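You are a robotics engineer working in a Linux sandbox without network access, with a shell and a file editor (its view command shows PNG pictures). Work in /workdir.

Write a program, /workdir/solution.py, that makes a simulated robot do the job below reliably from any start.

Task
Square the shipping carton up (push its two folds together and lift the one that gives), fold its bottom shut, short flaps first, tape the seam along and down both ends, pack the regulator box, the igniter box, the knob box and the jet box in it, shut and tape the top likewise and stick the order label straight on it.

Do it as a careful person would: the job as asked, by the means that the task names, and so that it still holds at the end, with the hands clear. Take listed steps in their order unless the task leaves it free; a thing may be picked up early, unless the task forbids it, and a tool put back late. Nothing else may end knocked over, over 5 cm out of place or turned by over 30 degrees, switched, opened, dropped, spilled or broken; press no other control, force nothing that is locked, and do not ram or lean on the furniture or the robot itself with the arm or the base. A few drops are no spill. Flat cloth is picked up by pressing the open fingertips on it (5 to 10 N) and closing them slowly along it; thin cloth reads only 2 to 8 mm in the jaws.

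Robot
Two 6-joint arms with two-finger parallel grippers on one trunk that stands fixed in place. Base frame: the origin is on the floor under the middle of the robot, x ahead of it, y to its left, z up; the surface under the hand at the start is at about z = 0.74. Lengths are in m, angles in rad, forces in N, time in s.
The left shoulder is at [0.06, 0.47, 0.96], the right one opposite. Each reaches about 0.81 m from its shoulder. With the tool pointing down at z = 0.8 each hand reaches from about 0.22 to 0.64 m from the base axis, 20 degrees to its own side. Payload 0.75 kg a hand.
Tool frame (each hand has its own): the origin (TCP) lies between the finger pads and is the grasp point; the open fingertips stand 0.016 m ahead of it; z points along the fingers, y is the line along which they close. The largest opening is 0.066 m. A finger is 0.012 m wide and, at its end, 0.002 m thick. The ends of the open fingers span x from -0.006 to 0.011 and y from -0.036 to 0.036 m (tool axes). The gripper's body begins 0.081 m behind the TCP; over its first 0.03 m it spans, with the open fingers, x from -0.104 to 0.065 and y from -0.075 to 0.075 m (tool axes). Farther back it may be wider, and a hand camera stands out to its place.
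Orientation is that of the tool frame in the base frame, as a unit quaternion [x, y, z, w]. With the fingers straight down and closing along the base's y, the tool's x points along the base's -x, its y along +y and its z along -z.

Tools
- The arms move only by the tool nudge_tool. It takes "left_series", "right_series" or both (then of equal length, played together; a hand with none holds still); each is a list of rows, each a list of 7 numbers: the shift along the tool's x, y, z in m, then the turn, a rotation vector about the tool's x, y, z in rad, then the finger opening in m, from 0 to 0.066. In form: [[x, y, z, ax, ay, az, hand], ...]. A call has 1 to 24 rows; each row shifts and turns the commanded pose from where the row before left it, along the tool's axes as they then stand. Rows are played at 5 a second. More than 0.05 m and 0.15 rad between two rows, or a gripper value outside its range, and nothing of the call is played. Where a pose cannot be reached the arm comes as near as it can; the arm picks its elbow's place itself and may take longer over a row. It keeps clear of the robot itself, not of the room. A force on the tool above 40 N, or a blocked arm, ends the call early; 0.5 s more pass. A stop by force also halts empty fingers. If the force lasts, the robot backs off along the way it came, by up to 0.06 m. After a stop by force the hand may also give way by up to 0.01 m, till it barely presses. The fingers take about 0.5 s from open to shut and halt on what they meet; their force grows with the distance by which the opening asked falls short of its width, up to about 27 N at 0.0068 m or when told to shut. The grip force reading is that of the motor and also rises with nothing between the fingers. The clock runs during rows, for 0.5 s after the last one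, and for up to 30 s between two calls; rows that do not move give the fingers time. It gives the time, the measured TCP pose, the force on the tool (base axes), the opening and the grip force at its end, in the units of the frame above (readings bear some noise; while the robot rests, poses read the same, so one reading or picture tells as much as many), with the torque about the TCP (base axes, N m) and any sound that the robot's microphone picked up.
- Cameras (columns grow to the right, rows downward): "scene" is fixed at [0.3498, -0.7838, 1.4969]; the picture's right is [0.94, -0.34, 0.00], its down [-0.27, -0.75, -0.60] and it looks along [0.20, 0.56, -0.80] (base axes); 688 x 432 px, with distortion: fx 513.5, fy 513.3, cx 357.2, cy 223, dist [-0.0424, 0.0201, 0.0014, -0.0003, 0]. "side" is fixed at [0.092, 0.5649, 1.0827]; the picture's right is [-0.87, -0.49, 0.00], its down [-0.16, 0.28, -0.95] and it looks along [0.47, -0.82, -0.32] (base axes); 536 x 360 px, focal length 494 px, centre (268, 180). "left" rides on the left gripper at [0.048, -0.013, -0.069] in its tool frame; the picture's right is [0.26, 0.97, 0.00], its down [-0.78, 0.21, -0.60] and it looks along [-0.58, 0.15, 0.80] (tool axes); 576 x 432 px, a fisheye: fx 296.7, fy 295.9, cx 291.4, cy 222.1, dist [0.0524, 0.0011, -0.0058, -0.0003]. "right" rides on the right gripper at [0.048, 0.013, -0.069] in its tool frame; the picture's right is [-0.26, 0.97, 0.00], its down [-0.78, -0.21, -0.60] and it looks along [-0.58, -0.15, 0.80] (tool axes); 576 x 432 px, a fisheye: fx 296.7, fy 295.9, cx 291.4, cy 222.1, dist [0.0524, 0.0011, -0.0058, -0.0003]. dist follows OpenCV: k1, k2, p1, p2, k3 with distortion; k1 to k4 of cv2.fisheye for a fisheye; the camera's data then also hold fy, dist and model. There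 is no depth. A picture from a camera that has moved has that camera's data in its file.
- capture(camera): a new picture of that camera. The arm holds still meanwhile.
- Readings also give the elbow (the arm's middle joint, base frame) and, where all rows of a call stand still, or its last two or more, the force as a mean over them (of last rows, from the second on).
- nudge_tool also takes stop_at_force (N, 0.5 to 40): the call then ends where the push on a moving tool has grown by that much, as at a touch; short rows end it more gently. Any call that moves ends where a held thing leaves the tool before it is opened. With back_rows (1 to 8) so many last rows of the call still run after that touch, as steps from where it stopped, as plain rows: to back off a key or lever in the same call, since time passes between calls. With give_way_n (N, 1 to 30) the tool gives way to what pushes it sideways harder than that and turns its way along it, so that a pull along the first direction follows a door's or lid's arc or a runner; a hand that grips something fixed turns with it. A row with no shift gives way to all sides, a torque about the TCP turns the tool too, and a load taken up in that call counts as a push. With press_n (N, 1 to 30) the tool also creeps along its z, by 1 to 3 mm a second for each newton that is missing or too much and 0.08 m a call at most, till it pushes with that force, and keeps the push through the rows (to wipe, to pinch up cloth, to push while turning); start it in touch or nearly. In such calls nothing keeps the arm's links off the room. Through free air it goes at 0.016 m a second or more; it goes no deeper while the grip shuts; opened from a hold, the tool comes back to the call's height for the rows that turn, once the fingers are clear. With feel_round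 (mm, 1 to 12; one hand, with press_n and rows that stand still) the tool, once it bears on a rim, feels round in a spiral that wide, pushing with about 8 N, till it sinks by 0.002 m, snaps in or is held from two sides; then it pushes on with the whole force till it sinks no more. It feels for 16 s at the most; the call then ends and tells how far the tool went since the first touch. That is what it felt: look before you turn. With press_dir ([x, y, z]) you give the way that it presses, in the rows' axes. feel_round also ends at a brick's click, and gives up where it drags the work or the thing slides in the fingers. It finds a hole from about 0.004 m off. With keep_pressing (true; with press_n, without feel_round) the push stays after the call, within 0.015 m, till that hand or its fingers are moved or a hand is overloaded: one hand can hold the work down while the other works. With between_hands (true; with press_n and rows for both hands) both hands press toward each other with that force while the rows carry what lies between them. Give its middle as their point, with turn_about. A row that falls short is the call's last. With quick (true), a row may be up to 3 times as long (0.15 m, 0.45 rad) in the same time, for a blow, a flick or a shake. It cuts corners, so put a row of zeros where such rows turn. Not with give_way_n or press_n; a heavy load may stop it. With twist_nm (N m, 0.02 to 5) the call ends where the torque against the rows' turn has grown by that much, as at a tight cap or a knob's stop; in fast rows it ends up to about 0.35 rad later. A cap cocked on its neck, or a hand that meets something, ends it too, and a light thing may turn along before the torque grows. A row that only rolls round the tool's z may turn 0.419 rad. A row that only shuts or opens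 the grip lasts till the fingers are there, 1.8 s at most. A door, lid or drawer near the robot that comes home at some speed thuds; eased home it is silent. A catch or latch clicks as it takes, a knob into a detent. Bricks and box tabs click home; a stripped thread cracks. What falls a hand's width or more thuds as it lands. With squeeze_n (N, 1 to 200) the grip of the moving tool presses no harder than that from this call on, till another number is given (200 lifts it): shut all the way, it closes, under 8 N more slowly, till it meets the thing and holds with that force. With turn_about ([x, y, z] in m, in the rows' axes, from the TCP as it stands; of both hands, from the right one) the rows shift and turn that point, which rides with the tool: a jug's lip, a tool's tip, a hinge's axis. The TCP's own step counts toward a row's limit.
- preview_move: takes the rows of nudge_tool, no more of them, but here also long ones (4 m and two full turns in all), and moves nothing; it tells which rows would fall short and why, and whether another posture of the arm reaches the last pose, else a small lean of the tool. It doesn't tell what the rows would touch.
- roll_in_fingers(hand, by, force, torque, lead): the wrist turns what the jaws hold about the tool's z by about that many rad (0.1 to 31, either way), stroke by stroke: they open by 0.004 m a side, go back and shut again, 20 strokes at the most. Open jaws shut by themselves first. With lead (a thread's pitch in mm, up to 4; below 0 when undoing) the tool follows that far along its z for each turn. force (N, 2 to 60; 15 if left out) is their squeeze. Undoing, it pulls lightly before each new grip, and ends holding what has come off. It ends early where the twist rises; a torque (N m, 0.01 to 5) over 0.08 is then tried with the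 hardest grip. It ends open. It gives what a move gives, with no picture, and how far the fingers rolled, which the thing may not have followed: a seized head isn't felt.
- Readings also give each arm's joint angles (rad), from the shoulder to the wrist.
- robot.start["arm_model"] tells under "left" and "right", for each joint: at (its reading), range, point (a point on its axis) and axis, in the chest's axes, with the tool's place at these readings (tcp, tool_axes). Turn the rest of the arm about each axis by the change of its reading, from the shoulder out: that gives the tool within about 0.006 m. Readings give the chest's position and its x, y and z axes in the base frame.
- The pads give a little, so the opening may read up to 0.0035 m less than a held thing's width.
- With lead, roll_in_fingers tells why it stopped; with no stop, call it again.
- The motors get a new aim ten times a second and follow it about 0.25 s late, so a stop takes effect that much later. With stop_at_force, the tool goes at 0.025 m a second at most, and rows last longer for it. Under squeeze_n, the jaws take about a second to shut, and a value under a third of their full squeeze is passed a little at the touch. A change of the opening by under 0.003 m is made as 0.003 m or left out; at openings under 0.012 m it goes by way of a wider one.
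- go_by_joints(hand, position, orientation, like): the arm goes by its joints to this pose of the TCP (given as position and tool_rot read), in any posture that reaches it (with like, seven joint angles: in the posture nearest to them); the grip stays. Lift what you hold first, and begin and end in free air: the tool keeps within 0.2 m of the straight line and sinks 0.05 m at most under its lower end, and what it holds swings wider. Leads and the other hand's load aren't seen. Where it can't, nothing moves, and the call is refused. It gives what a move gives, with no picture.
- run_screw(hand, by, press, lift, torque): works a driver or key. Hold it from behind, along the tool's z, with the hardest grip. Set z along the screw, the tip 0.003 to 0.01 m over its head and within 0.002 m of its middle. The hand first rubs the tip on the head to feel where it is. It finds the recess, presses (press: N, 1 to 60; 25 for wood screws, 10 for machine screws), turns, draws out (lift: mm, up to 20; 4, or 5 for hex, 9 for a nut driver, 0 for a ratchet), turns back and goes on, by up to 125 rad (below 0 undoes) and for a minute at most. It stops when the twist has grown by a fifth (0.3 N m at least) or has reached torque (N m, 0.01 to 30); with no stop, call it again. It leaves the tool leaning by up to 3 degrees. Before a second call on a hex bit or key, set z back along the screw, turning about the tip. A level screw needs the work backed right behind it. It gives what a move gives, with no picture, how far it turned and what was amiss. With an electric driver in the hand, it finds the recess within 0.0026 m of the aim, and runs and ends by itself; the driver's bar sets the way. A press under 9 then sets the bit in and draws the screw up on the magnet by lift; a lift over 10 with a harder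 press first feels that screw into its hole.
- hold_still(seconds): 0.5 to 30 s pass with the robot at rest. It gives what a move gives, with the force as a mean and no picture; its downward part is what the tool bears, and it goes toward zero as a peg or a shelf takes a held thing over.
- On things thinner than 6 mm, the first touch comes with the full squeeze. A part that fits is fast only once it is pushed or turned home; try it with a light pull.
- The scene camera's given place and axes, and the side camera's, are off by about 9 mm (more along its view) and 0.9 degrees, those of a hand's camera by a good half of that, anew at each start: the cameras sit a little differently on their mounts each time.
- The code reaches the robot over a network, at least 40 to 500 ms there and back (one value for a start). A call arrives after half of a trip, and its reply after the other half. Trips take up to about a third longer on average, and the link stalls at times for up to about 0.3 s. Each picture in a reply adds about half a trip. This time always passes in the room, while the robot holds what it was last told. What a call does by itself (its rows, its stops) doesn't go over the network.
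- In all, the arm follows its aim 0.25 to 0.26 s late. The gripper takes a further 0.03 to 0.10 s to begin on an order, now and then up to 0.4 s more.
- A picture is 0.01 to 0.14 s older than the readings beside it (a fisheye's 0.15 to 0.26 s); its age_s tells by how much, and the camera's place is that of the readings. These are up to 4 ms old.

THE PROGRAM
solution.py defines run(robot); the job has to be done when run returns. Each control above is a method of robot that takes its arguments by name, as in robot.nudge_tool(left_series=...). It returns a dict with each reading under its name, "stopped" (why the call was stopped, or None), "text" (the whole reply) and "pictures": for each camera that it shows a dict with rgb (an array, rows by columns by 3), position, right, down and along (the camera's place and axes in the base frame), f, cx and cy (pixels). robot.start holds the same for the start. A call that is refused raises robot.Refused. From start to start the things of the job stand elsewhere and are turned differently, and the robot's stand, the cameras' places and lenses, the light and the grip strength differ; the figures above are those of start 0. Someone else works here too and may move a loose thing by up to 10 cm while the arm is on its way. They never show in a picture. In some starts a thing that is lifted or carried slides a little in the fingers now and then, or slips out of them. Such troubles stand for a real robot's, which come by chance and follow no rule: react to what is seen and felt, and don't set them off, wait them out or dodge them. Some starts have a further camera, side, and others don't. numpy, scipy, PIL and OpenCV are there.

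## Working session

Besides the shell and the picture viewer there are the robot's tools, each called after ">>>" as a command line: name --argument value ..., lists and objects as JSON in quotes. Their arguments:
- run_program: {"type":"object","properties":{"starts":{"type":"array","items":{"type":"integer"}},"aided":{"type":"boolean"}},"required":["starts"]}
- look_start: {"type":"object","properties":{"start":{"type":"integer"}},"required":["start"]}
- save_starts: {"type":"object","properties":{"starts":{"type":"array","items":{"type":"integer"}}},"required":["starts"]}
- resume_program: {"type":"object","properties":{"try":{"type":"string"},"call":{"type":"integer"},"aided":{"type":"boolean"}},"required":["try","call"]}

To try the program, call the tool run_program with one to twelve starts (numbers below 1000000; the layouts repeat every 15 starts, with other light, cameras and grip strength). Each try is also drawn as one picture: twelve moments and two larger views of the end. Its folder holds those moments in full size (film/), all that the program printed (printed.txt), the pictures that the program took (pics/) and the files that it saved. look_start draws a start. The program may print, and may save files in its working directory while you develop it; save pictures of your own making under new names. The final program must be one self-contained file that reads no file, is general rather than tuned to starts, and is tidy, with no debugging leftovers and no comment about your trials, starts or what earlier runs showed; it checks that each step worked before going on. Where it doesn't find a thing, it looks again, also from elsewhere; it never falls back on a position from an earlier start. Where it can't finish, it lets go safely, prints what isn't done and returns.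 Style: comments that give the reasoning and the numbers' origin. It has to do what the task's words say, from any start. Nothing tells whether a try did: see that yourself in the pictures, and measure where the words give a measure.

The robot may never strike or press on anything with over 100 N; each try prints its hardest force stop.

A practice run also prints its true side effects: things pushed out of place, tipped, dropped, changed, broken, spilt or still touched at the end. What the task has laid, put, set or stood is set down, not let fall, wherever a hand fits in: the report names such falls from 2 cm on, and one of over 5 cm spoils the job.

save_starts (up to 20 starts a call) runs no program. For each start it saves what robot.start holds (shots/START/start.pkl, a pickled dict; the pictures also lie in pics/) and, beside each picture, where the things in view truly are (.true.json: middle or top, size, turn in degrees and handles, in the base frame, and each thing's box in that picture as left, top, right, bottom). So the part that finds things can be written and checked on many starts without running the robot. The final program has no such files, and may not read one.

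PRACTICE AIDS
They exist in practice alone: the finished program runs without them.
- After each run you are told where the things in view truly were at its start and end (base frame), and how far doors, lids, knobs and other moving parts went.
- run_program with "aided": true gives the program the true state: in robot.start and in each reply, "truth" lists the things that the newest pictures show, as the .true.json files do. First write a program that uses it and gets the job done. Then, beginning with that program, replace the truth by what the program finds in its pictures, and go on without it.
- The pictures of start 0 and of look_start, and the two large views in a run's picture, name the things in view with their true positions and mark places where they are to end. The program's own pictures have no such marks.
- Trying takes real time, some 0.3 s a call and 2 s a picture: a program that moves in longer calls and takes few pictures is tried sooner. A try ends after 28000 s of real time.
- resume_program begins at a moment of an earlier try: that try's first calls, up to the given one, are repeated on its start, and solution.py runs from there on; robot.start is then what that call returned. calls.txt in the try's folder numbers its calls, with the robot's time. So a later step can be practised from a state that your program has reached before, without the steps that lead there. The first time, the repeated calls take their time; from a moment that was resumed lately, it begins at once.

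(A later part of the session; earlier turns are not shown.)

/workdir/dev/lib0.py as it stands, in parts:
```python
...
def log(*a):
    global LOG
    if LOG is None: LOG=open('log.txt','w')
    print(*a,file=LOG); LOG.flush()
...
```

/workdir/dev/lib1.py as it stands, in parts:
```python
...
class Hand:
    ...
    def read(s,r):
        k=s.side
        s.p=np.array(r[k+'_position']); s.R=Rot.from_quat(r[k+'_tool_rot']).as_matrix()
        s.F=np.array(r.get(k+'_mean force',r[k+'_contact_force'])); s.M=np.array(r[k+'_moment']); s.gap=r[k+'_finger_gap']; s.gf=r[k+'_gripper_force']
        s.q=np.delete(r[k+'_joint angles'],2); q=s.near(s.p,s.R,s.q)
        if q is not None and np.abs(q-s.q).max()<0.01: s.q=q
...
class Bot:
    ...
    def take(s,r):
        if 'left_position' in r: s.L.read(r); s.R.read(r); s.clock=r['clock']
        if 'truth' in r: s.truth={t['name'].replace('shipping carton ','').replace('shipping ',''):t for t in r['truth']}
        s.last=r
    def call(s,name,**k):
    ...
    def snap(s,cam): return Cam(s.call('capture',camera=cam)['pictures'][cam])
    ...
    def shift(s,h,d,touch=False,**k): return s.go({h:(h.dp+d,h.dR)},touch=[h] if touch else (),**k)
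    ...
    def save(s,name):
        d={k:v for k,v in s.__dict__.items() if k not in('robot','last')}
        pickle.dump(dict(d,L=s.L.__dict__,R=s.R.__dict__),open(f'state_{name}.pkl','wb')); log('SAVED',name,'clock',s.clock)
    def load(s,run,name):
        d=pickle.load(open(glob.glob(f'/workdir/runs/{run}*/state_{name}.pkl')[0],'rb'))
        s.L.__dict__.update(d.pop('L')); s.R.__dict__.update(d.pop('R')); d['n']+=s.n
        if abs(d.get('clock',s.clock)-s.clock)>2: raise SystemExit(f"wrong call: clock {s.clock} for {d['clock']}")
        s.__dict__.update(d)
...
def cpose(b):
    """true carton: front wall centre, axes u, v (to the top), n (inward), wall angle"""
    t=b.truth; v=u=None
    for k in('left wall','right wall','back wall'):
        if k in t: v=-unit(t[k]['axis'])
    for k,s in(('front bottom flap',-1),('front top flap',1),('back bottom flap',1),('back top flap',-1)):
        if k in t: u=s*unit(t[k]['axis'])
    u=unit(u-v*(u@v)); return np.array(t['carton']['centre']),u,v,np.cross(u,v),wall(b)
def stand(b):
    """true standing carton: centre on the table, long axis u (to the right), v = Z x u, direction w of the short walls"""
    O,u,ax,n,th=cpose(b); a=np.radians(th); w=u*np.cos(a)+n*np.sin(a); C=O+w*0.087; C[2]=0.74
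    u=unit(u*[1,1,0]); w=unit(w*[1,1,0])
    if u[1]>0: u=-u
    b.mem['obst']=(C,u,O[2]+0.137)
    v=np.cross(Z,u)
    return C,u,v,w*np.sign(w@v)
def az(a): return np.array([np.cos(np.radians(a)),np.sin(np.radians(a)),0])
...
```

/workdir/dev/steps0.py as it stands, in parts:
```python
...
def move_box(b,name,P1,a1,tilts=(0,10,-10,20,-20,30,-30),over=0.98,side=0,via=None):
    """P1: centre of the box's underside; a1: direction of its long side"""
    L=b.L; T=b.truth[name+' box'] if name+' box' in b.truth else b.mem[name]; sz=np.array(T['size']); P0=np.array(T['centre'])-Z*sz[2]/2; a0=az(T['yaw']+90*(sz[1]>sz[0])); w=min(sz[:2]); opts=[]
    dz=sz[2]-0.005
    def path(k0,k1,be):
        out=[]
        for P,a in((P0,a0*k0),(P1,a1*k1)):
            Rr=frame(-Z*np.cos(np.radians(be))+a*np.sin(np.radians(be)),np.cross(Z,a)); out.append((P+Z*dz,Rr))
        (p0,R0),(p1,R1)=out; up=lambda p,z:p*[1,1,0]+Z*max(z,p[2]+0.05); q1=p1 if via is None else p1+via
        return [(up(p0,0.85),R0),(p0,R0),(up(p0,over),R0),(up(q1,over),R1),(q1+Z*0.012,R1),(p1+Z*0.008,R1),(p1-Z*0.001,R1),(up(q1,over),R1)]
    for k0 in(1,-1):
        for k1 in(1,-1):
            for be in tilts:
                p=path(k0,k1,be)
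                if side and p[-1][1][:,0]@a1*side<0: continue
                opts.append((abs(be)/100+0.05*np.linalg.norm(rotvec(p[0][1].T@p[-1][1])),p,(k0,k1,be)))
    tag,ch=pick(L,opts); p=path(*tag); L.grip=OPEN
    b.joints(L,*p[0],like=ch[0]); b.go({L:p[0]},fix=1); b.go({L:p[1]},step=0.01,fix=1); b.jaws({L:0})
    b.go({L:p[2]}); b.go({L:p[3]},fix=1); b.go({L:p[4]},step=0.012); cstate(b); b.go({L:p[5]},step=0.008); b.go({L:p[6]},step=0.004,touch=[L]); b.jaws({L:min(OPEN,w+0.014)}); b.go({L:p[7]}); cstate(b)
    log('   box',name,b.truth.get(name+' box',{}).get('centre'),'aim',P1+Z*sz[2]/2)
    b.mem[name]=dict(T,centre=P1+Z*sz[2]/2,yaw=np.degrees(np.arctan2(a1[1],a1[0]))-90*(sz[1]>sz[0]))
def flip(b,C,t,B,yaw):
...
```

```bash
cd /workdir/dev; cat e3.py e3b.py e3c.py; echo ------; cat e9.py; echo -----; cat e31.py; echo ----; cat e30.py; cat mk lg pm crop mont.py
```

```text
def run(robot):
    b=Bot(robot); L,R=b.L,b.R
    c=b.truth['carton']; a=np.radians(c['yaw']); u=np.array([np.cos(a),np.sin(a),0]); v=np.cross(Z,u); O=np.array([*c['centre'][:2],0.74])
    b.mem.update(u=u,v=v,O=O)
    def RL(t): t=np.radians(t); return frame(-Z*np.cos(t)+u*np.sin(t),-u)
    def RR(t): t=np.radians(t); return frame(-Z*np.cos(t)-u*np.sin(t),-u)
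    PL=O-u*0.14; PR=O+u*0.305
    gl=lambda P,t,g=0.066:at(P,RL(t),[0,g/2+0.001,0.016])
    gr=lambda P,t,g=0.0:at(P,RR(t),[0,-g/2,0.016])
    R.grip=0
    b.go({L:gl(PL+Z*0.12,30),R:gr(PR+Z*0.12,5)},step=0.03)
    b.go({L:gl(PL+Z*0.012,30),R:gr(PR+Z*0.012,5)},fix=1)
    b.go({L:gl(PL-Z*0.003,30),R:gr(PR+Z*0.002,5)},touch=[L,R],step=0.004)
    b.save('a')
    for i in range(12):
        b.go({L:(L.dp+u*0.004,L.dR),R:(R.dp-u*0.005,R.dR)},touch=[L,R]); cstate(b)
        if i==4: b.snap('left'); b.snap('right')
        if b.last['stopped']: break
    b.snap('left'); b.snap('right')
def run(robot):
    b=Bot(robot); b.load('011','a'); L,R=b.L,b.R; u=b.mem['u']
    def RL(t): t=np.radians(t); return frame(-Z*np.cos(t)+u*np.sin(t),-u)
    b.go({L:(L.dp+u*0.016,L.dR),R:(R.dp-u*0.015,R.dR)},touch=[L,R],step=0.004)
    b.go({R:(R.dp-u*0.03,R.dR)},touch=[R],step=0.004)
    P0=R.p.copy(); PL=L.dp+L.dR@[0,0.034,0.016]
    def arc(t,sq):
        t=np.radians(t); return (P0+0.17*(u*(np.cos(t)-1)+Z*(np.sin(t)-np.sin(np.radians(2))))-u*sq,R.dR)
    b.follow({R:[arc(t,0.028-0.001*max(0,t-8)) for t in np.arange(3,25,1.0)]}); cstate(b)
    for g,t in ((0.055,33),(0.044,36),(0.033,40),(0.022,44),(0.011,48),(0.0,52)):
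        L.grip=g; b.go({L:at(PL,RL(t),[0,g/2+0.001,0.016])},touch=[L],step=0.003)
    cstate(b); b.save('b')
    for t0 in (25,45,65,80):
        b.follow({R:[arc(t,0.008) for t in np.arange(t0,t0+(20 if t0<60 else 15)+0.1,2.0)]}); cstate(b)
    b.snap('scene'); b.snap('side'); b.save('c')
    b.follow({R:[arc(t,0.0) for t in np.arange(95,50,-3.0)]}); cstate(b)
    b.shift(R,u*0.03+Z*0.03); cstate(b)
    b.call('hold_still',seconds=10); cstate(b); b.snap('scene');
def run(robot):
    b=Bot(robot); L,R=b.L,b.R; L.grip=0; b.snap('scene')
    O,u,v=cframe(b); th=wall(b)
    def RR(t): t=np.radians(t); return frame(-Z*np.cos(t)-u*np.sin(t),-u)
    def cradle(t,down,side=0.0):
        tau=min(30,90-t/2); a=np.radians(t); k=np.radians(tau)
        C=O+0.12*u+Z*0.0035+0.17*(u*np.cos(a)+Z*np.sin(a))+Z*0.0035+u*0.0035*np.tan(min(a/2,(np.pi-a)/2))
        d=0.068/np.cos(k) if t<60 else 0.068*(np.cos(k)+np.sin(k)/np.tan(a))
        return at(C-u*(d+side)-Z*down,RR(tau),[0,0.034,0.016])
    R.grip=OPEN
    b.go({R:cradle(th,-0.04,-0.02)}); b.go({R:cradle(th,-0.005,-0.01)},fix=1); cstate(b)
    b.follow({R:[cradle(t,0.001) for t in np.arange(th,85,2.0)]}); cstate(b)
    b.go({R:cradle(88,0.004)},touch=[R]); cstate(b)
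    b.shift(L,-u*0.02+Z*0.12); cstate(b); b.shift(L,-u*0.15+Z*0.1); b.save('d'); th=88
    for t1 in (120,135,150):
        b.follow({R:[cradle(t,0.004) for t in np.arange(th,t1+0.1,2.0)]}); cstate(b,'bent'); b.snap('scene')
        b.follow({R:[cradle(t,0.002) for t in np.arange(t1,89,-3.0)]}); cstate(b,'back')
        b.shift(R,Z*0.06+u*0.04,step=0.005); cstate(b,'free')
        th=wall(b); O,u,v=cframe(b); b.save(f'e{t1}')
        if t1==150: break
        b.go({R:cradle(th,-0.04,-0.02)}); b.go({R:cradle(th,-0.005,-0.005)}); b.go({R:cradle(th,0.004)},touch=[R],step=0.004); cstate(b)
------
def run(robot):
    b=Bot(robot); L,R=b.L,b.R; L.grip=0; R.grip=0.05
    O,u,v,n,th=cpose(b); log(O,u,v,n,th); a=np.radians(th); w=u*np.cos(a)+n*np.sin(a)
    b.shift(L,-u*0.02+Z*0.12); b.shift(L,-u*0.15+Z*0.1); b.shift(R,Z*0.14+u*0.05)
    P=O+w*0.168-v*0.118; C=O+w*0.084; best=None
    pit=np.radians(22)
    for yaw in (25,35,15):
      for s in (1,-1):
        k=np.radians(yaw); R0=frame(v*np.cos(k)-u*np.sin(k),s*n)
        def pose(f,lift=0.03):
            M=rot(-u*np.radians(f)); c=C.copy(); c[:2]+=(np.array([0.41,-0.12])-C[:2])*f/90
            low=min((M@(q-C))[2] for q in (O+v*0.136,O-v*0.136,O+v*0.136+w*0.168))
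            c[2]=0.742-low+lift*np.sin(np.radians(2*f))
            return c+M@(P-C),rot(-u*max(pit,np.radians(f)))@R0
        path=[pose(f) for f in np.arange(0,90.1,3)]; R1=path[0][1]
        pre=[(P-R1[:,2]*0.05+Z*0.1,R1),(P-R1[:,2]*0.05,R1)]
        ch=chain('right',pre+path); log(yaw,s,R0[:,0],[(c[0].round(1),c[-1].round(1)) for c in ch])
        if ch and best is None: best=(ch[0],pre,path)
    ch,pre,path=best
    b.joints(R,*pre[0],like=ch[0]); b.go({R:pre[1]},fix=1); b.go({R:path[0]},step=0.01,fix=1); cstate(b); b.jaws({R:0.015}); R.grip=0; b.snap('scene')
    for i in range(0,30,6):
        b.follow({R:path[i+1:i+7]}); cstate(b)
        if i==12: b.snap('scene')
    b.snap('scene'); b.save('a'); b.jaws({R:0.03}); cstate(b); b.go({R:(R.dp-R.dR[:,2]*0.07,R.dR)}); b.snap('scene'); cstate(b); log(cpose(b)); b.save('b')
-----
def run(robot):
    b=Bot(robot); b.load('048','a'); L,R=b.L,b.R; C,u,v,w=stand(b); t=-u
    for k in('regulator','igniter','knob','jet'): b.mem[k]=b.truth.get(k+' box')
    b.go({L:(L.dp+[-0.08,0.15,0.05],L.dR)})
    stow(b,np.array([0.61,-0.595,0.769]),18,t)
    move_box(b,'regulator',np.array([0.37,0.21,0.74]),X,over=0.85); move_box(b,'knob',np.array([0.35,0.3,0.74]),X,over=0.85)
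    C,u,v,w=stand(b); flip(b,C,-u,(0.395,-0.02),24); C,u,v,w=stand(b); log(C,u); b.shift(R,Z*0.05-Y*0.1); b.snap('scene'); b.save('a'); C=C*[1,1,0]
    move_box(b,'knob',C+v*0.053+Z*0.746,v,tilts=(-20,-25),side=1,via=-v*0.02)
    move_box(b,'jet',C+v*0.05+Z*0.784,v,tilts=(-20,-25),side=1,via=-v*0.01); C,u,v,w=stand(b); C=C*[1,1,0]
    move_box(b,'regulator',C-v*0.03+Z*0.746,v,tilts=(-8,-3,0),side=-1)
    move_box(b,'igniter',C-v*0.028+Z*0.784,v,tilts=(-8,-3,0),side=-1); b.snap('left'); b.snap('scene'); b.save('b')
----
def stroke(b,C,t,zt):
    L,R=b.L,b.R; G=b.mem['G']; v=-np.cross(Z,t); O=C*[1,1,0]+Z*zt
    def path(*pts): return dense([(R.dp,R.dR)]+[gun_tool(G,O+t*s+Z*z,gun_axes(t,f)) for s,z,f in pts],0.006,0.05)[1:]
    def mv(*pts): b.follow({R:path(*pts)}); gshow(b,G,C,t); cstate(b,pts[-1])
    b.shift(L,-Z*0.012,touch=True)
    mv((-0.15,-0.055,-20),(-0.104,-0.055,-20)); mv((-0.104,-0.008,-20)); mv((-0.114,0.006,-20),(-0.118,0.018,-16),(-0.119,0.018,-8),(-0.119,-0.006,-8),(-0.07,-0.007,0))
    b.shift(L,Z*0.065); L.grip=0
    def side(dz,e=0.062): 
        d=unit(t*np.cos(1.1)+v*np.sin(1.1)); be=np.radians(45); return at(C*[1,1,0]+v*e+Z*(zt+dz),frame(-Z*np.cos(be)-d*np.sin(be),np.cross(Z,d)*np.sign(L.R[:,1]@np.cross(Z,d))),TIP)
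    b.go({L:side(0.02)},fix=1); b.go({L:side(-0.026)},touch=[L],step=0.006)
    mv((0.02,-0.009,15),(0.11,-0.014,48)); b.go({L:side(-0.028,0.012)},touch=[L],step=0.01); mv((0.134,-0.012,50),(0.141,-0.01,52),(0.106,-0.008,52)); mv((0.106,-0.05,52)); b.snap('left')
    mv((0.14,-0.057,45),(0.15,-0.057,20)); mv((0.16,-0.057,8)); mv((0.2,-0.057,8)); mv((0.24,-0.057,8))
    b.shift(L,Z*0.1+v*0.05)
def peek(b,h,cam,tg):
    p,Rr=aim(h.side,np.array(cam),tg,Z); b.jaws({h:OPEN})
    _,ch=pick(h,[(0,[(p,Rr)],0)],reach=0.603); b.joints(h,p,Rr,like=ch[0]); b.snap(h.side)
def flip(b,C,t):
    L,R=b.L,b.R; L.grip=R.grip=0.056; S={L:1,R:-1}; v=-np.cross(Z,t); C=C*[1,1,0]+Z*0.852; M=np.array([0.43,-0.06,0.96]); B=np.array([0.43,-0.08,0.821]); ax=unit(t*0.124+v*0.089)
    def pose(h,Cc,rho,gam,out,k):
        Q=rot(ax*np.radians(rho)); n=-S[h]*unit(t+v); g=np.radians(gam)
        P=Cc+Q@(S[h]*(t*0.124+v*0.089)-n*out)
        return at(P,Q@frame(n*np.cos(g)-Z*np.sin(g),k*np.cross(n,Z)),[0,0,0.016-0.028/np.cos(g)])
    q=-0.011; g=25
    def path(h,k,w):
        key=[(C+Z*0.1,0,g,0.06),(C,0,g,0.03),(C,0,g,q),(C+Z*0.04,0,g,q),(M,0,0,q),(M,w*90,0,q),(M,w*180,0,q),(B+Z*0.04,w*180,-g,q),(B-Z*0.003,w*180,-g,q),(B,w*180,-g,0.03),(B+Z*0.05,w*180,-g,0.08)]
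        return [[pose(h,*[np.asarray(x)+(np.asarray(y)-x)*s for x,y in zip(a,c)],k) for s in np.linspace(0,1,n+1)] for a,c,n in zip(key,key[1:],(5,8,5,10,15,15,12,8,4,4))]
    for w in(1,-1):
        try: ch={h:pick(h,[(0,sum(path(h,k,w),[]),k) for k in(1,-1) if pose(h,C,0,0,0,k)[1][2,0]>0]) for h in S}; break
        except SystemExit: pass
    P={h:path(h,ch[h][0],w) for h in S}
    for h in S: p,Rr=P[h][0][0]; b.joints(h,p+Z*0.03,Rr,like=ch[h][1][0])
    b.go({h:P[h][0][0] for h in S}); b.go({h:P[h][0][-1] for h in S},fix=1); cstate(b)
    for i in range(1,10):
        b.follow({h:P[h][i][1:] for h in S},S if i>7 else ()); cstate(b,i)
        if i==2 and b.truth['carton']['centre'][2]<0.895: b.snap('left'); return
        if i in(2,4,5,7,9): b.snap('scene')
def run(robot):
    b=Bot(robot); b.load('040','b'); L,R=b.L,b.R
    C,u,v,w=stand(b); t=-u
    stroke(b,C,t,0.929); b.save('a'); stow(b,np.array([0.61,-0.595,0.769]),18,t)
    peek(b,L,C+t*0.25+Z*0.34,C+t*0.12+Z*0.16); peek(b,R,C-t*0.2-v*0.2+Z*0.3,C-t*0.12+Z*0.16); b.save('b')
    C,u,v,w=stand(b)
#!/bin/bash
cd /workdir/dev; cat "$@" > ../solution.py; python3 -m py_compile ../solution.py
#!/usr/bin/env python3
import sys,glob,re,os
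d=os.environ.get('RUN') and glob.glob('/workdir/runs/'+os.environ['RUN']+'*')[0] or sorted(glob.glob('/workdir/runs/*'))[-1]
calls=[(int(l.split()[0]),float(l.split()[1]),l.split()[3]) for l in open(d+'/calls.txt') if re.match(r'\d+ [\d.]+ s',l)]
for l in open(d+'/log.txt'):
    m=re.match(r'SAVED (\S+) clock ([\d.]+)',l)
    if m: l=f"SAVED {m[1]} {os.path.basename(d)} call {min((c for c in calls if c[2]!='capture'),key=lambda c:abs(c[1]-float(m[2])))[0]}"
    l=re.sub(r' +',' ',l.rstrip()).replace('[ ','[').replace(' ]',']').replace('. ',' ').replace('.]',']').replace('-0 ','0 ').replace('-0]','0]')
    if re.search(sys.argv[1] if len(sys.argv)>1 else '.',l): print(l[:int(sys.argv[2]) if len(sys.argv)>2 else 200])
#!/bin/bash
# pm cols scale [pattern]: montage of the last run's own pictures
cd /workdir/runs; cd $(ls | tail -1); /workdir/dev/mont.py $1 $2 $(ls pics/*.png | grep -v '/000_' | grep -E "${3:-.}" | tail -n ${4:-100})
#!/usr/bin/env python3
# crop cols scale pattern x0 y0 x1 y1 [n]: cropped montage of the last run's pictures
import sys,glob,re,cv2,numpy as np,os
cols=int(sys.argv[1]); sc=float(sys.argv[2]); x0,y0,x1,y1=map(int,sys.argv[4:8])
d=os.environ.get('RUN') and glob.glob('/workdir/runs/'+os.environ['RUN']+'*')[0] or sorted(glob.glob('/workdir/runs/*'))[-1]
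fs=[f for f in sorted(glob.glob(d+'/pics/*.png')) if '/000_' not in f and re.search(sys.argv[3],os.path.basename(f))]
if len(sys.argv)>8: fs=fs[-int(sys.argv[8]):]
ims=[]
for f in fs:
    im=cv2.resize(cv2.imread(f)[y0:y1,x0:x1],None,fx=sc,fy=sc,interpolation=cv2.INTER_CUBIC); cv2.putText(im,os.path.basename(f)[:-4],(2,12),0,0.4,(255,255,0)); ims.append(im)
while len(ims)%cols: ims.append(ims[0]*0)
m=np.vstack([np.hstack(ims[i:i+cols]) for i in range(0,len(ims),cols)]); cv2.imwrite('/tmp/m.png',m); print(m.shape)
#!/usr/bin/env python3
import sys,glob,os
from PIL import Image, ImageDraw
# mont.py cols scale files...
cols=int(sys.argv[1]); sc=float(sys.argv[2]); fs=sys.argv[3:]
ims=[Image.open(f).convert('RGB') for f in fs]
ims=[im.resize((int(im.width*sc),int(im.height*sc)),Image.LANCZOS) for im in ims]
w=max(i.width for i in ims); h=max(i.height for i in ims)
W=Image.new('RGB',(cols*w,((len(ims)+cols-1)//cols)*h))
for j,(im,f) in enumerate(zip(ims,fs)):
    ImageDraw.Draw(im).text((3,3),os.path.basename(f)[:-4],fill=(0,255,255))
    W.paste(im,((j%cols)*w,(j//cols)*h))
W.save('/tmp/m.png'); print(W.size)
```

```bash
cd /workdir; ls runs | tail -20; ls; ls runs/048*; cat runs/048*/printed.txt | head -20; ls shots/0/pics; python3 -c "
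import json
d=json.load(open('shots/8/pics/'+[f for f in __import__('os').listdir('shots/8/pics') if 'scene.true' in f][0]))
for t in d: print(t)
" | cut -c1-420
```

```text
032_start8
033_start8
034_start8
035_start8
036_start8
037_start8
038_start8
039_start8
040_start8
041_start8
042_start8
043_start8
044_start8
045_start8
046_start8
047_start8
048_start8
049_start8
050_start8
051_start8
__pycache__
dev
pics
runs
shots
solution.py
start0
calls.txt
film
film.png
log.txt
pics
printed.txt
solution.py
state_a.pkl
state_b.pkl
000_left.json
000_left.png
000_left.true.json
000_right.json
000_right.png
000_right.true.json
000_scene.json
000_scene.png
000_scene.true.json
000_side.json
000_side.png
000_side.true.json
time_s
things
```

```bash
cd /workdir; python3 -c "
import json
d=json.load(open('shots/8/pics/000_scene.true.json'))
for t in d['things']: print(t)
" | cut -c1-330; dev/mont.py 2 1 shots/8/pics/000_scene.png shots/8/pics/000_side.png shots/8/pics/000_left.png shots/8/pics/000_right.png
```

```text
{'name': 'shipping carton', 'centre': [0.439, -0.166, 0.742], 'size': [0.24, 0.101, 0.004], 'yaw': -84.0, 'tilt': 0, 'foot_top_z': [0.74, 0.743]}
{'name': 'regulator box', 'centre': [0.401, 0.112, 0.759], 'size': [0.055, 0.09, 0.038], 'yaw': -75.0, 'tilt': 0, 'foot_top_z': [0.74, 0.778], 'box': [232, 145, 280, 186]}
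{'name': 'shipping carton inside', 'top': [0.395, -0.171, 0.828], 'size': [0.228, 0.158], 'yaw': -84.0}
{'name': 'igniter box', 'centre': [0.501, 0.209, 0.755], 'size': [0.045, 0.085, 0.03], 'yaw': 177.0, 'tilt': 0, 'foot_top_z': [0.74, 0.77], 'box': [263, 120, 293, 149]}
{'name': 'knob box', 'centre': [0.501, 0.091, 0.759], 'size': [0.052, 0.052, 0.038], 'yaw': -97.0, 'tilt': 0, 'foot_top_z': [0.74, 0.778], 'box': [285, 142, 314, 171]}
{'name': 'jet box', 'centre': [0.434, 0.291, 0.753], 'size': [0.04, 0.05, 0.026], 'yaw': -87.0, 'tilt': 0, 'foot_top_z': [0.74, 0.766], 'box': [228, 114, 254, 136]}
{'name': 'order label', 'centre': [0.668, 0.168, 0.815], 'size': [0.076, 0.114, 0.0], 'yaw': -108.0, 'tilt': 0, 'foot_top_z': [0.814, 0.816], 'box': [323, 90, 370, 112]}
{'name': 'shipping carton left wall', 'centre': [0.436, -0.132, 0.749], 'moves': 'turns', 'axis': [-1.0, -0.1, 0.0], 'pivot': [0.444, -0.216, 0.75], 'now': 2.0, 'shut_open': [90.0, 0.0], 'box': [279, 197, 366, 264]}
{'name': 'shipping carton left bottom flap', 'centre': [0.346, -0.14, 0.749], 'handles': [[0.314, -0.171, 0.75]], 'moves': 'turns', 'axis': [0.1, -0.99, 0.03], 'pivot': [0.389, -0.136, 0.749], 'now': 0.0, 'shut_open': [90.0, 0.0], 'box': [244, 216, 326, 286]}
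{'name': 'shipping carton front bottom flap', 'centre': [0.346, -0.176, 0.742], 'handles': [[0.307, -0.14, 0.742]], 'moves': 'turns', 'axis': [-0.1, 1.0, 0.0], 'pivot': [0.389, -0.172, 0.742], 'now': 0.0, 'shut_open': [90.0, 0.0], 'box': [242, 236, 323, 316]}
{'name': 'shipping carton left top flap', 'centre': [0.525, -0.123, 0.749], 'handles': [[0.56, -0.119, 0.749]], 'moves': 'turns', 'axis': [-0.1, 0.99, -0.03], 'pivot': [0.482, -0.127, 0.749], 'now': 0.0, 'shut_open': [90.0, 0.0], 'box': [318, 182, 398, 240]}
{'name': 'shipping carton back wall', 'centre': [0.456, -0.336, 0.752], 'moves': 'turns', 'axis': [-1.0, -0.1, 0.0], 'pivot': [0.468, -0.455, 0.75], 'now': 178.0, 'shut_open': [90.0, 0.0], 'box': [324, 240, 456, 358]}
{'name': 'shipping carton front top flap', 'centre': [0.532, -0.157, 0.742], 'handles': [[0.567, -0.154, 0.742]], 'moves': 'turns', 'axis': [0.1, -1.0, 0.0], 'pivot': [0.489, -0.161, 0.742], 'now': 0.0, 'shut_open': [90.0, 0.0], 'box': [352, 183, 399, 241]}
{'name': 'shipping carton back bottom flap', 'centre': [0.363, -0.345, 0.752], 'handles': [[0.332, -0.387, 0.752]], 'moves': 'turns', 'axis': [0.1, -1.0, 0.0], 'pivot': [0.406, -0.341, 0.752], 'now': 0.0, 'shut_open': [90.0, 0.0], 'box': [286, 265, 410, 387]}
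{'name': 'shipping carton right wall', 'centre': [0.459, -0.371, 0.745], 'moves': 'turns', 'axis': [-1.0, -0.1, 0.0], 'pivot': [0.451, -0.286, 0.743], 'now': 2.0, 'shut_open': [90.0, 0.0], 'box': [413, 327, 454, 357]}
{'name': 'shipping carton right bottom flap', 'centre': [0.37, -0.379, 0.745], 'handles': [[0.333, -0.356, 0.744]], 'moves': 'turns', 'axis': [-0.1, 0.99, -0.03], 'pivot': [0.413, -0.375, 0.745], 'now': -0.0, 'shut_open': [90.0, 0.0], 'box': [370, 356, 410, 387]}
(1376, 864)
```

View /tmp/m.png

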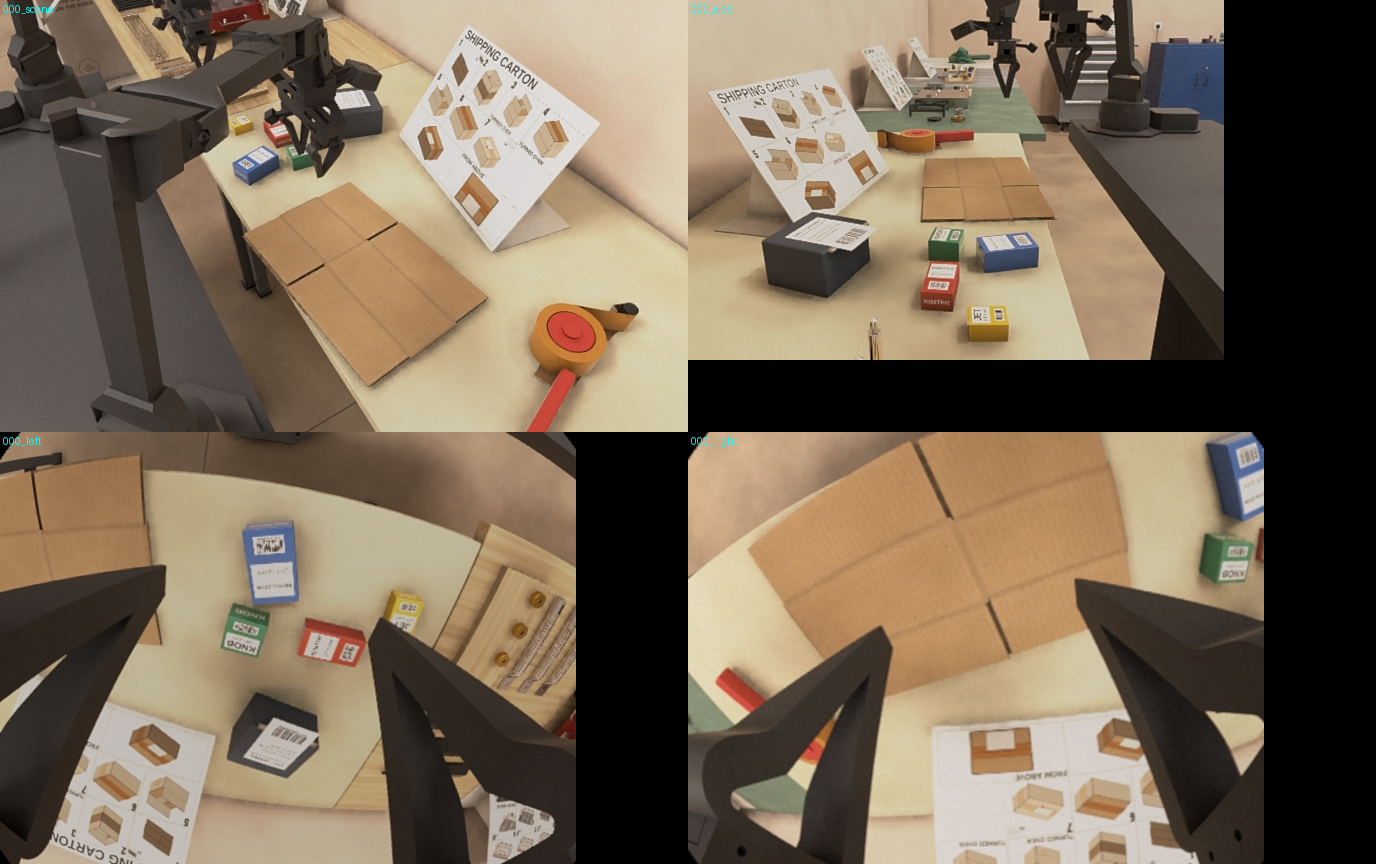

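```bash
cd /workdir/dev; python3 - <<'E'
s=open('lib1.py').read()
s=s.replace("if 'truth' in r: s.truth={t['name'].replace('shipping carton ','').replace('shipping ',''):t for t in r['truth']}","""if 'truth' in r:
            s.truth={t['name'].replace('shipping carton ','').replace('shipping ',''):t for t in r['truth']}; s.mem.setdefault('seen',{}).update(s.truth)""")
s=s.replace("""    t=b.truth; v=u=None
""","""    t=b.truth; v=u=None
    if 'carton' not in t or not any('front' in k or 'back ' in k and 'flap' in k for k in t): b.snap('scene'); t=b.truth
""")
s+='''
BODY=np.array([[x,y,z] for x in np.linspace(-0.104,0.065,6) for y in(-0.075,-0.03,0.03,0.075) for z in(-0.081,-0.11)]+[[0,y,z] for y,z in((-0.04,0),(0.04,0),(-0.06,-0.04),(0.06,-0.04))]+[[0.09,0,-0.06],[0.09,0,-0.11]])
def gapto(b,p,R):
    C,t,top=b.mem['obst']; P=p+BODY@R.T
    e=np.abs(np.c_[(P-C)@t,(P-C)@np.cross(Z,t)])-[0.125,0.09]; e=np.c_[e,P[:,2]-top]
    return (np.linalg.norm(np.maximum(e,0),axis=1)+np.minimum(e.max(1),0)).min()
'''
open('lib1.py','w').write(s)
s=open('steps0.py').read()
s=s.replace("T=b.truth[name+' box'] if name+' box' in b.truth else b.mem[name]","T=b.mem['seen'][name+' box']")
s=s.replace("opts.append((abs(be)/100+","opts.append((abs(be)/100+20*max(0,0.015-gapto(b,*p[1]))+")
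s=s.replace("    b.mem[name]=dict(T,","    b.mem['seen'][name+' box']=dict(T,")
s=s.replace("""    for k0 in(1,-1):
        for k1""","""    for k0 in((1,-1) if abs(sz[0]-sz[1])>0.002 else(1,-1,2,-2)):
        for k1""")
s=s.replace("((P0,a0*k0),","((P0,a0*k0 if abs(k0)==1 else np.cross(Z,a0)*k0/2),")
open('steps0.py','w').write(s)
s=open('e31.py').read()
s=s.replace("    for k in('regulator','igniter','knob','jet'): b.mem[k]=b.truth.get(k+' box')\n","    b.mem['seen']={}; b.snap('side'); b.snap('scene'); log(list(b.mem['seen'])); b.mem['obst']=(C,u,0.93)\n")
open('e31.py','w').write(s)
E
./mk lib0.py cam0.py lib1.py gun0.py steps0.py e31.py
```

```text
(no output)
```

>>> resume_program --try "048_start8" --call 159 --aided true

```text
start 8: the program crashed; ended at 403 s after 40 calls; force stops 0; side effects: none; picture: runs/052_start8/film.png
truly, at the start (base frame, m): shipping carton middle [0.439, -0.166, 0.742], turned -84.0 degrees; regulator box middle [0.401, 0.112, 0.759], turned -75.0 degrees; shipping carton inside top [0.395, -0.171, 0.828], turned -84.0 degrees; igniter box middle [0.501, 0.209, 0.755], turned 177.0 degrees; knob box middle [0.501, 0.091, 0.759], turned -97.0 degrees; jet box middle [0.434, 0.291, 0.753], turned -87.0 degrees; order label middle [0.668, 0.168, 0.815], turned -108.0 degrees; shipping carton left wall middle [0.436, -0.132, 0.749], turned to 2.0 degrees (shut 90.0, open 0.0); shipping carton left bottom flap middle [0.346, -0.14, 0.749], turned to 0.0 degrees (shut 90.0, open 0.0); shipping carton front bottom flap middle [0.346, -0.176, 0.742], turned to 0.0 degrees (shut 90.0, open 0.0); shipping carton left top flap middle [0.525, -0.123, 0.749], turned to 0.0 degrees (shut 90.0, open 0.0);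 shipping carton back wall middle [0.456, -0.336, 0.752], turned to 178.0 degrees (shut 90.0, open 0.0); shipping carton front top flap middle [0.532, -0.157, 0.742], turned to 0.0 degrees (shut 90.0, open 0.0); shipping carton back bottom flap middle [0.363, -0.345, 0.752], turned to 0.0 degrees (shut 90.0, open 0.0); shipping carton right wall middle [0.459, -0.371, 0.745], turned to 2.0 degrees (shut 90.0, open 0.0); shipping carton right bottom flap middle [0.37, -0.379, 0.745], turned to -0.0 degrees (shut 90.0, open 0.0)
truly, at the end (base frame, m): shipping carton middle [0.379, -0.154, 0.876], turned -41.0 degrees; regulator box middle [0.371, 0.208, 0.759], turned -89.0 degrees; shipping carton inside top [0.436, -0.088, 0.921], turned -41.0 degrees; igniter box middle [0.501, 0.209, 0.755], turned 177.0 degrees; knob box middle [0.353, 0.298, 0.759], turned 180.0 degrees; jet box middle [0.434, 0.291, 0.753], turned -87.0 degrees; order label middle [0.668, 0.168, 0.815], turned -108.0 degrees; red tape gun middle [0.612, -0.592, 0.769], turned 19.0 degrees; brass thumb nut middle [0.354, 0.493, 0.761], turned -90.0 degrees; brass thumb nut middle [0.41, 0.493, 0.761], turned -90.0 degrees; parts board middle [0.449, 0.469, 0.753], turned -90.0 degrees; brass thumb nut middle [0.466, 0.493, 0.761], turned -90.0 degrees; rack post middle [0.539, 0.443, 0.806], turned -90.0 degrees; rack post middle [0.539, 0.493, 0.806], turned -90.0 degrees; short burner tube middle [0.44, 0.564, 0.749], turned -89.0 degrees; shipping carton left wall middle [0.346, -0.01, 0.876], turned to 87.7 degrees (shut 90.0, open 0.0)
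truly, parts that move: shipping carton left wall turns from 90 (shut) to 0 (open) degrees: 2 at the start, 2 to 87.7 on the way, 87.7 at the end; shipping carton left bottom flap turns from 90 (shut) to 0 (open) degrees: 0 at the start, 0 to 90 on the way, 90 at the end; shipping carton front bottom flap turns from 90 (shut) to 0 (open) degrees: 0 at the start, 0 to 90.2 on the way, 90.2 at the end; shipping carton left top flap turns from 90 (shut) to 0 (open) degrees: 0 at the start, 0 to 1 on the way, 1 at the end; shipping carton back wall turns from 90 (shut) to 0 (open) degrees: 178 at the start, 92.3 to 178 on the way, 92.3 at the end; shipping carton front top flap turns from 90 (shut) to 0 (open) degrees: 0 at the start, 0 to 0.3 on the way, 0.3 at the end; shipping carton back bottom flap turns from 90 (shut) to 0 (open) degrees: 0 at the start, 0 to 90.3 on the way, 90.3 at the end; shipping carton right wall turns from 90 (shut) to 0 (open) degrees: 2 at the start, 2 to 87.7 on the way, 87.7 at the end
Traceback (most recent call last):
  File "solution.py", line 447, in run
    C,u,v,w=stand(b); flip(b,C,-u,(0.395,-0.02),24); C,u,v,w=stand(b); log(C,u); b.shift(R,Z*0.05-Y*0.1); b.snap('scene'); b.save('a'); C=C*[1,1,0]
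            ~~~~~^^^
  File "solution.py", line 264, in stand
    O,u,ax,n,th=cpose(b); a=np.radians(th); w=u*np.cos(a)+n*np.sin(a); C=O+w*0.087; C[2]=0.74
                ~~~~~^^^
  File "solution.py", line 261, in cpose
    u=unit(u-v*(u@v)); return np.array(t['carton']['centre']),u,v,np.cross(u,v),wall(b)
                ~^~
ValueError: matmul: Input operand 0 does not have enough dimensions (has 0, gufunc core with signature (n?,k),(k,m?)->(n?,m?) requires 1)
```

```bash
cd /workdir/dev; python3 - <<'E'
s=open('lib1.py').read()
s=s.replace("""    O,u,ax,n,th=cpose(b); a=np.radians(th); w=u*np.cos(a)+n*np.sin(a); C=O+w*0.087; C[2]=0.74
""","""    S=b.mem['seen']; O=np.array(S['carton']['centre']); u=az(S['carton']['yaw']); n=np.cross(Z,u); n=n*np.sign(n@(np.array(S['carton inside']['top'])-O))
    th=S['left wall']['now']; w=n; C=O+w*0.087; C[2]=0.74
""")
open('lib1.py','w').write(s)
E
./mk lib0.py cam0.py lib1.py gun0.py steps0.py e31.py; tail -3 ../runs/052*/calls.txt | cut -c1-100; sed -i "s/b.mem\['seen'\]={}; /b.mem['seen']=dict(b.truth); /; s/b.load('048','a'); L,R=b.L,b.R; /b.load('048','a'); L,R=b.L,b.R; b.mem['seen']=dict(b.truth); /" e31.py;  ./mk lib0.py cam0.py lib1.py gun0.py steps0.py e31.py
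```

```text
197 401.2 s nudge_tool
198 402.8 s nudge_tool
199 402.9 s capture
```

>>> resume_program --try "048_start8" --call 159 --aided true

```text
start 8: the program crashed; ended at 322 s after 0 calls; force stops 0; side effects: sp gun is still touched; picture: runs/053_start8/film.png
truly, at the start (base frame, m): shipping carton middle [0.439, -0.166, 0.742], turned -84.0 degrees; regulator box middle [0.401, 0.112, 0.759], turned -75.0 degrees; shipping carton inside top [0.395, -0.171, 0.828], turned -84.0 degrees; igniter box middle [0.501, 0.209, 0.755], turned 177.0 degrees; knob box middle [0.501, 0.091, 0.759], turned -97.0 degrees; jet box middle [0.434, 0.291, 0.753], turned -87.0 degrees; order label middle [0.668, 0.168, 0.815], turned -108.0 degrees; shipping carton left wall middle [0.436, -0.132, 0.749], turned to 2.0 degrees (shut 90.0, open 0.0); shipping carton left bottom flap middle [0.346, -0.14, 0.749], turned to 0.0 degrees (shut 90.0, open 0.0); shipping carton front bottom flap middle [0.346, -0.176, 0.742], turned to 0.0 degrees (shut 90.0, open 0.0); shipping carton left top flap middle [0.525, -0.123, 0.749], turned to 0.0 degrees (shut 90.0, open 0.0); shipping carton back wall middle [0.456, -0.336, 0.752], turned to 178.0 degrees (shut 90.0, open 0.0); shipping carton front top flap middle [0.532, -0.157, 0.742], turned to 0.0 degrees (shut 90.0, open 0.0); shipping carton back bottom flap middle [0.363, -0.345, 0.752], turned to 0.0 degrees (shut 90.0, open 0.0); shipping carton right wall middle [0.459, -0.371, 0.745], turned to 2.0 degrees (shut 90.0, open 0.0); shipping carton right bottom flap middle [0.37, -0.379, 0.745], turned to -0.0 degrees (shut 90.0, open 0.0)
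truly, at the end (base frame, m): shipping carton middle [0.379, -0.15, 0.876], turned -40.0 degrees; regulator box middle [0.395, 0.129, 0.759], turned -79.0 degrees; shipping carton inside top [0.435, -0.084, 0.921], turned -40.0 degrees; igniter box middle [0.501, 0.209, 0.755], turned 177.0 degrees; knob box middle [0.501, 0.091, 0.759], turned -97.0 degrees; jet box middle [0.434, 0.291, 0.753], turned -87.0 degrees; order label middle [0.668, 0.168, 0.815], turned -108.0 degrees; red tape gun middle [0.275, 0.057, 1.025], turned -52.0 degrees; shipping carton back bottom flap middle [0.468, -0.055, 0.927], turned to 90.3 degrees (shut 90.0, open 0.0); shipping carton left bottom flap middle [0.376, -0.036, 0.923], turned to 90.0 degrees (shut 90.0, open 0.0); shipping carton front bottom flap middle [0.407, -0.117, 0.927], turned to 90.2 degrees (shut 90.0, open 0.0); shipping carton right bottom flap middle [0.498, -0.136, 0.923], turned to 90.1 degrees (shut 90.0, open 0.0); shipping carton back wall middle [0.496, -0.022, 0.876], turned to 92.3 degrees (shut 90.0, open 0.0); shipping carton left wall middle [0.345, -0.007, 0.876], turned to 87.7 degrees (shut 90.0, open 0.0); shipping carton right wall middle [0.53, -0.165, 0.876], turned to 87.7 degrees (shut 90.0, open 0.0); shipping carton back top flap middle [0.496, -0.023, 0.783], turned to 0.6 degrees (shut 90.0, open 0.0)
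truly, parts that move: shipping carton left wall turns from 90 (shut) to 0 (open) degrees: 2 at the start, 2 to 87.7 on the way, 87.7 at the end; shipping carton left bottom flap turns from 90 (shut) to 0 (open) degrees: 0 at the start, 0 to 90 on the way, 90 at the end; shipping carton front bottom flap turns from 90 (shut) to 0 (open) degrees: 0 at the start, 0 to 90.2 on the way, 90.2 at the end; shipping carton left top flap turns from 90 (shut) to 0 (open) degrees: 0 at the start, 0 to 0 on the way, 0 at the end; shipping carton back wall turns from 90 (shut) to 0 (open) degrees: 178 at the start, 92.3 to 178 on the way, 92.3 at the end; shipping carton front top flap turns from 90 (shut) to 0 (open) degrees: 0 at the start, 0 to 0 on the way, 0 at the end; shipping carton back bottom flap turns from 90 (shut) to 0 (open) degrees: 0 at the start, 0 to 90.3 on the way, 90.3 at the end; shipping carton right wall turns from 90 (shut) to 0 (open) degrees: 2 at the start, 2 to 87.7 on the way, 87.7 at the end
Traceback (most recent call last):
  File "solution.py", line 443, in run
    b=Bot(robot); b.load('048','a'); L,R=b.L,b.R; b.mem['seen']=dict(b.truth); C,u,v,w=stand(b); t=-u
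                                                                                       ~~~~~^^^
  File "solution.py", line 264, in stand
    S=b.mem['seen']; O=np.array(S['carton']['centre']); u=az(S['carton']['yaw']); n=np.cross(Z,u); n=n*np.sign(n@(np.array(S['carton inside']['top'])-O))
                                                                                                                           ~^^^^^^^^^^^^^^^^^
KeyError: 'carton inside'
```

```bash
cd /workdir/dev; cat > e31.py <<'E'
def run(robot):
    b=Bot(robot); L,R=b.L,b.R
    S=b.mem['seen']
    S.update({'carton':dict(centre=[0.379,-0.154,0.876],yaw=-41,tilt=0),'carton inside':dict(top=[0.436,-0.088,0.921]),'left wall':dict(now=87.7),
      'regulator box':dict(centre=[0.371,0.208,0.759],yaw=-89,size=[0.055,0.09,0.038]),'igniter box':dict(centre=[0.501,0.209,0.755],yaw=177,size=[0.045,0.085,0.03]),
      'knob box':dict(centre=[0.353,0.298,0.759],yaw=180,size=[0.052,0.052,0.038]),'jet box':dict(centre=[0.434,0.291,0.753],yaw=-87,size=[0.04,0.05,0.026])})
    C,u,v,w=stand(b); flip(b,C,-u,(0.395,-0.02),24); b.shift(R,Z*0.05-Y*0.1); b.snap('side'); b.snap('scene');  C,u,v,w=stand(b); log(C,u); b.save('a'); C=C*[1,1,0]
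    move_box(b,'knob',C+v*0.053+Z*0.746,v,tilts=(-20,-25),side=1,via=-v*0.02)
    move_box(b,'jet',C+v*0.05+Z*0.784,v,tilts=(-20,-25),side=1,via=-v*0.01); C,u,v,w=stand(b); C=C*[1,1,0]
    move_box(b,'regulator',C-v*0.03+Z*0.746,v,tilts=(-8,-3,0),side=-1)
    move_box(b,'igniter',C-v*0.028+Z*0.784,v,tilts=(-8,-3,0),side=-1); b.snap('left'); b.snap('scene'); b.save('b')
E
sed -i "s/if i==2 and b.truth\['carton'\]/if i==2 and b.mem['seen']['carton']/" steps0.py; ./mk lib0.py cam0.py lib1.py gun0.py steps0.py e31.py
```

```text
(no output)
```

>>> resume_program --try "052_start8" --call 198 --aided true

```text
start 8: the program crashed; ended at 403 s after 0 calls; force stops 0; side effects: none; picture: runs/054_start8/film.png
truly, at the start (base frame, m): shipping carton middle [0.439, -0.166, 0.742], turned -84.0 degrees; regulator box middle [0.401, 0.112, 0.759], turned -75.0 degrees; shipping carton inside top [0.395, -0.171, 0.828], turned -84.0 degrees; igniter box middle [0.501, 0.209, 0.755], turned 177.0 degrees; knob box middle [0.501, 0.091, 0.759], turned -97.0 degrees; jet box middle [0.434, 0.291, 0.753], turned -87.0 degrees; order label middle [0.668, 0.168, 0.815], turned -108.0 degrees; shipping carton left wall middle [0.436, -0.132, 0.749], turned to 2.0 degrees (shut 90.0, open 0.0); shipping carton left bottom flap middle [0.346, -0.14, 0.749], turned to 0.0 degrees (shut 90.0, open 0.0); shipping carton front bottom flap middle [0.346, -0.176, 0.742], turned to 0.0 degrees (shut 90.0, open 0.0); shipping carton left top flap middle [0.525, -0.123, 0.749], turned to 0.0 degrees (shut 90.0, open 0.0); shipping carton back wall middle [0.456, -0.336, 0.752], turned to 178.0 degrees (shut 90.0, open 0.0); shipping carton front top flap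 middle [0.532, -0.157, 0.742], turned to 0.0 degrees (shut 90.0, open 0.0); shipping carton back bottom flap middle [0.363, -0.345, 0.752], turned to 0.0 degrees (shut 90.0, open 0.0); shipping carton right wall middle [0.459, -0.371, 0.745], turned to 2.0 degrees (shut 90.0, open 0.0); shipping carton right bottom flap middle [0.37, -0.379, 0.745], turned to -0.0 degrees (shut 90.0, open 0.0)
truly, at the end (base frame, m): shipping carton middle [0.379, -0.154, 0.876], turned -41.0 degrees; regulator box middle [0.371, 0.208, 0.759], turned -89.0 degrees; shipping carton inside top [0.436, -0.088, 0.921], turned -41.0 degrees; igniter box middle [0.501, 0.209, 0.755], turned 177.0 degrees; knob box middle [0.353, 0.298, 0.759], turned 180.0 degrees; jet box middle [0.434, 0.291, 0.753], turned -87.0 degrees; order label middle [0.668, 0.168, 0.815], turned -108.0 degrees; red tape gun middle [0.612, -0.592, 0.769], turned 19.0 degrees; brass thumb nut middle [0.354, 0.493, 0.761], turned -90.0 degrees; brass thumb nut middle [0.41, 0.493, 0.761], turned -90.0 degrees; parts board middle [0.449, 0.469, 0.753], turned -90.0 degrees; brass thumb nut middle [0.466, 0.493, 0.761], turned -90.0 degrees; rack post middle [0.539, 0.443, 0.806], turned -90.0 degrees; rack post middle [0.539, 0.493, 0.806], turned -90.0 degrees; short burner tube middle [0.44, 0.564, 0.749], turned -89.0 degrees; shipping carton left wall middle [0.346, -0.01, 0.876], turned to 87.7 degrees (shut 90.0, open 0.0)
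truly, parts that move: shipping carton left wall turns from 90 (shut) to 0 (open) degrees: 2 at the start, 2 to 87.7 on the way, 87.7 at the end; shipping carton left bottom flap turns from 90 (shut) to 0 (open) degrees: 0 at the start, 0 to 90 on the way, 90 at the end; shipping carton front bottom flap turns from 90 (shut) to 0 (open) degrees: 0 at the start, 0 to 90.2 on the way, 90.2 at the end; shipping carton left top flap turns from 90 (shut) to 0 (open) degrees: 0 at the start, 0 to 1 on the way, 1 at the end; shipping carton back wall turns from 90 (shut) to 0 (open) degrees: 178 at the start, 92.3 to 178 on the way, 92.3 at the end; shipping carton front top flap turns from 90 (shut) to 0 (open) degrees: 0 at the start, 0 to 0.3 on the way, 0.3 at the end; shipping carton back bottom flap turns from 90 (shut) to 0 (open) degrees: 0 at the start, 0 to 90.3 on the way, 90.3 at the end; shipping carton right wall turns from 90 (shut) to 0 (open) degrees: 2 at the start, 2 to 87.7 on the way, 87.7 at the end
Traceback (most recent call last):
  File "solution.py", line 448, in run
    C,u,v,w=stand(b); flip(b,C,-u,(0.395,-0.02),24); b.shift(R,Z*0.05-Y*0.1); b.snap('side'); b.snap('scene');  C,u,v,w=stand(b); log(C,u); b.save('a'); C=C*[1,1,0]
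                      ~~~~^^^^^^^^^^^^^^^^^^^^^^^^^
  File "solution.py", line 436, in flip
    P={h:path(h,ch[h][0],w) for h in S}
                ^^
UnboundLocalError: cannot access local variable 'ch' where it is not associated with a value
```

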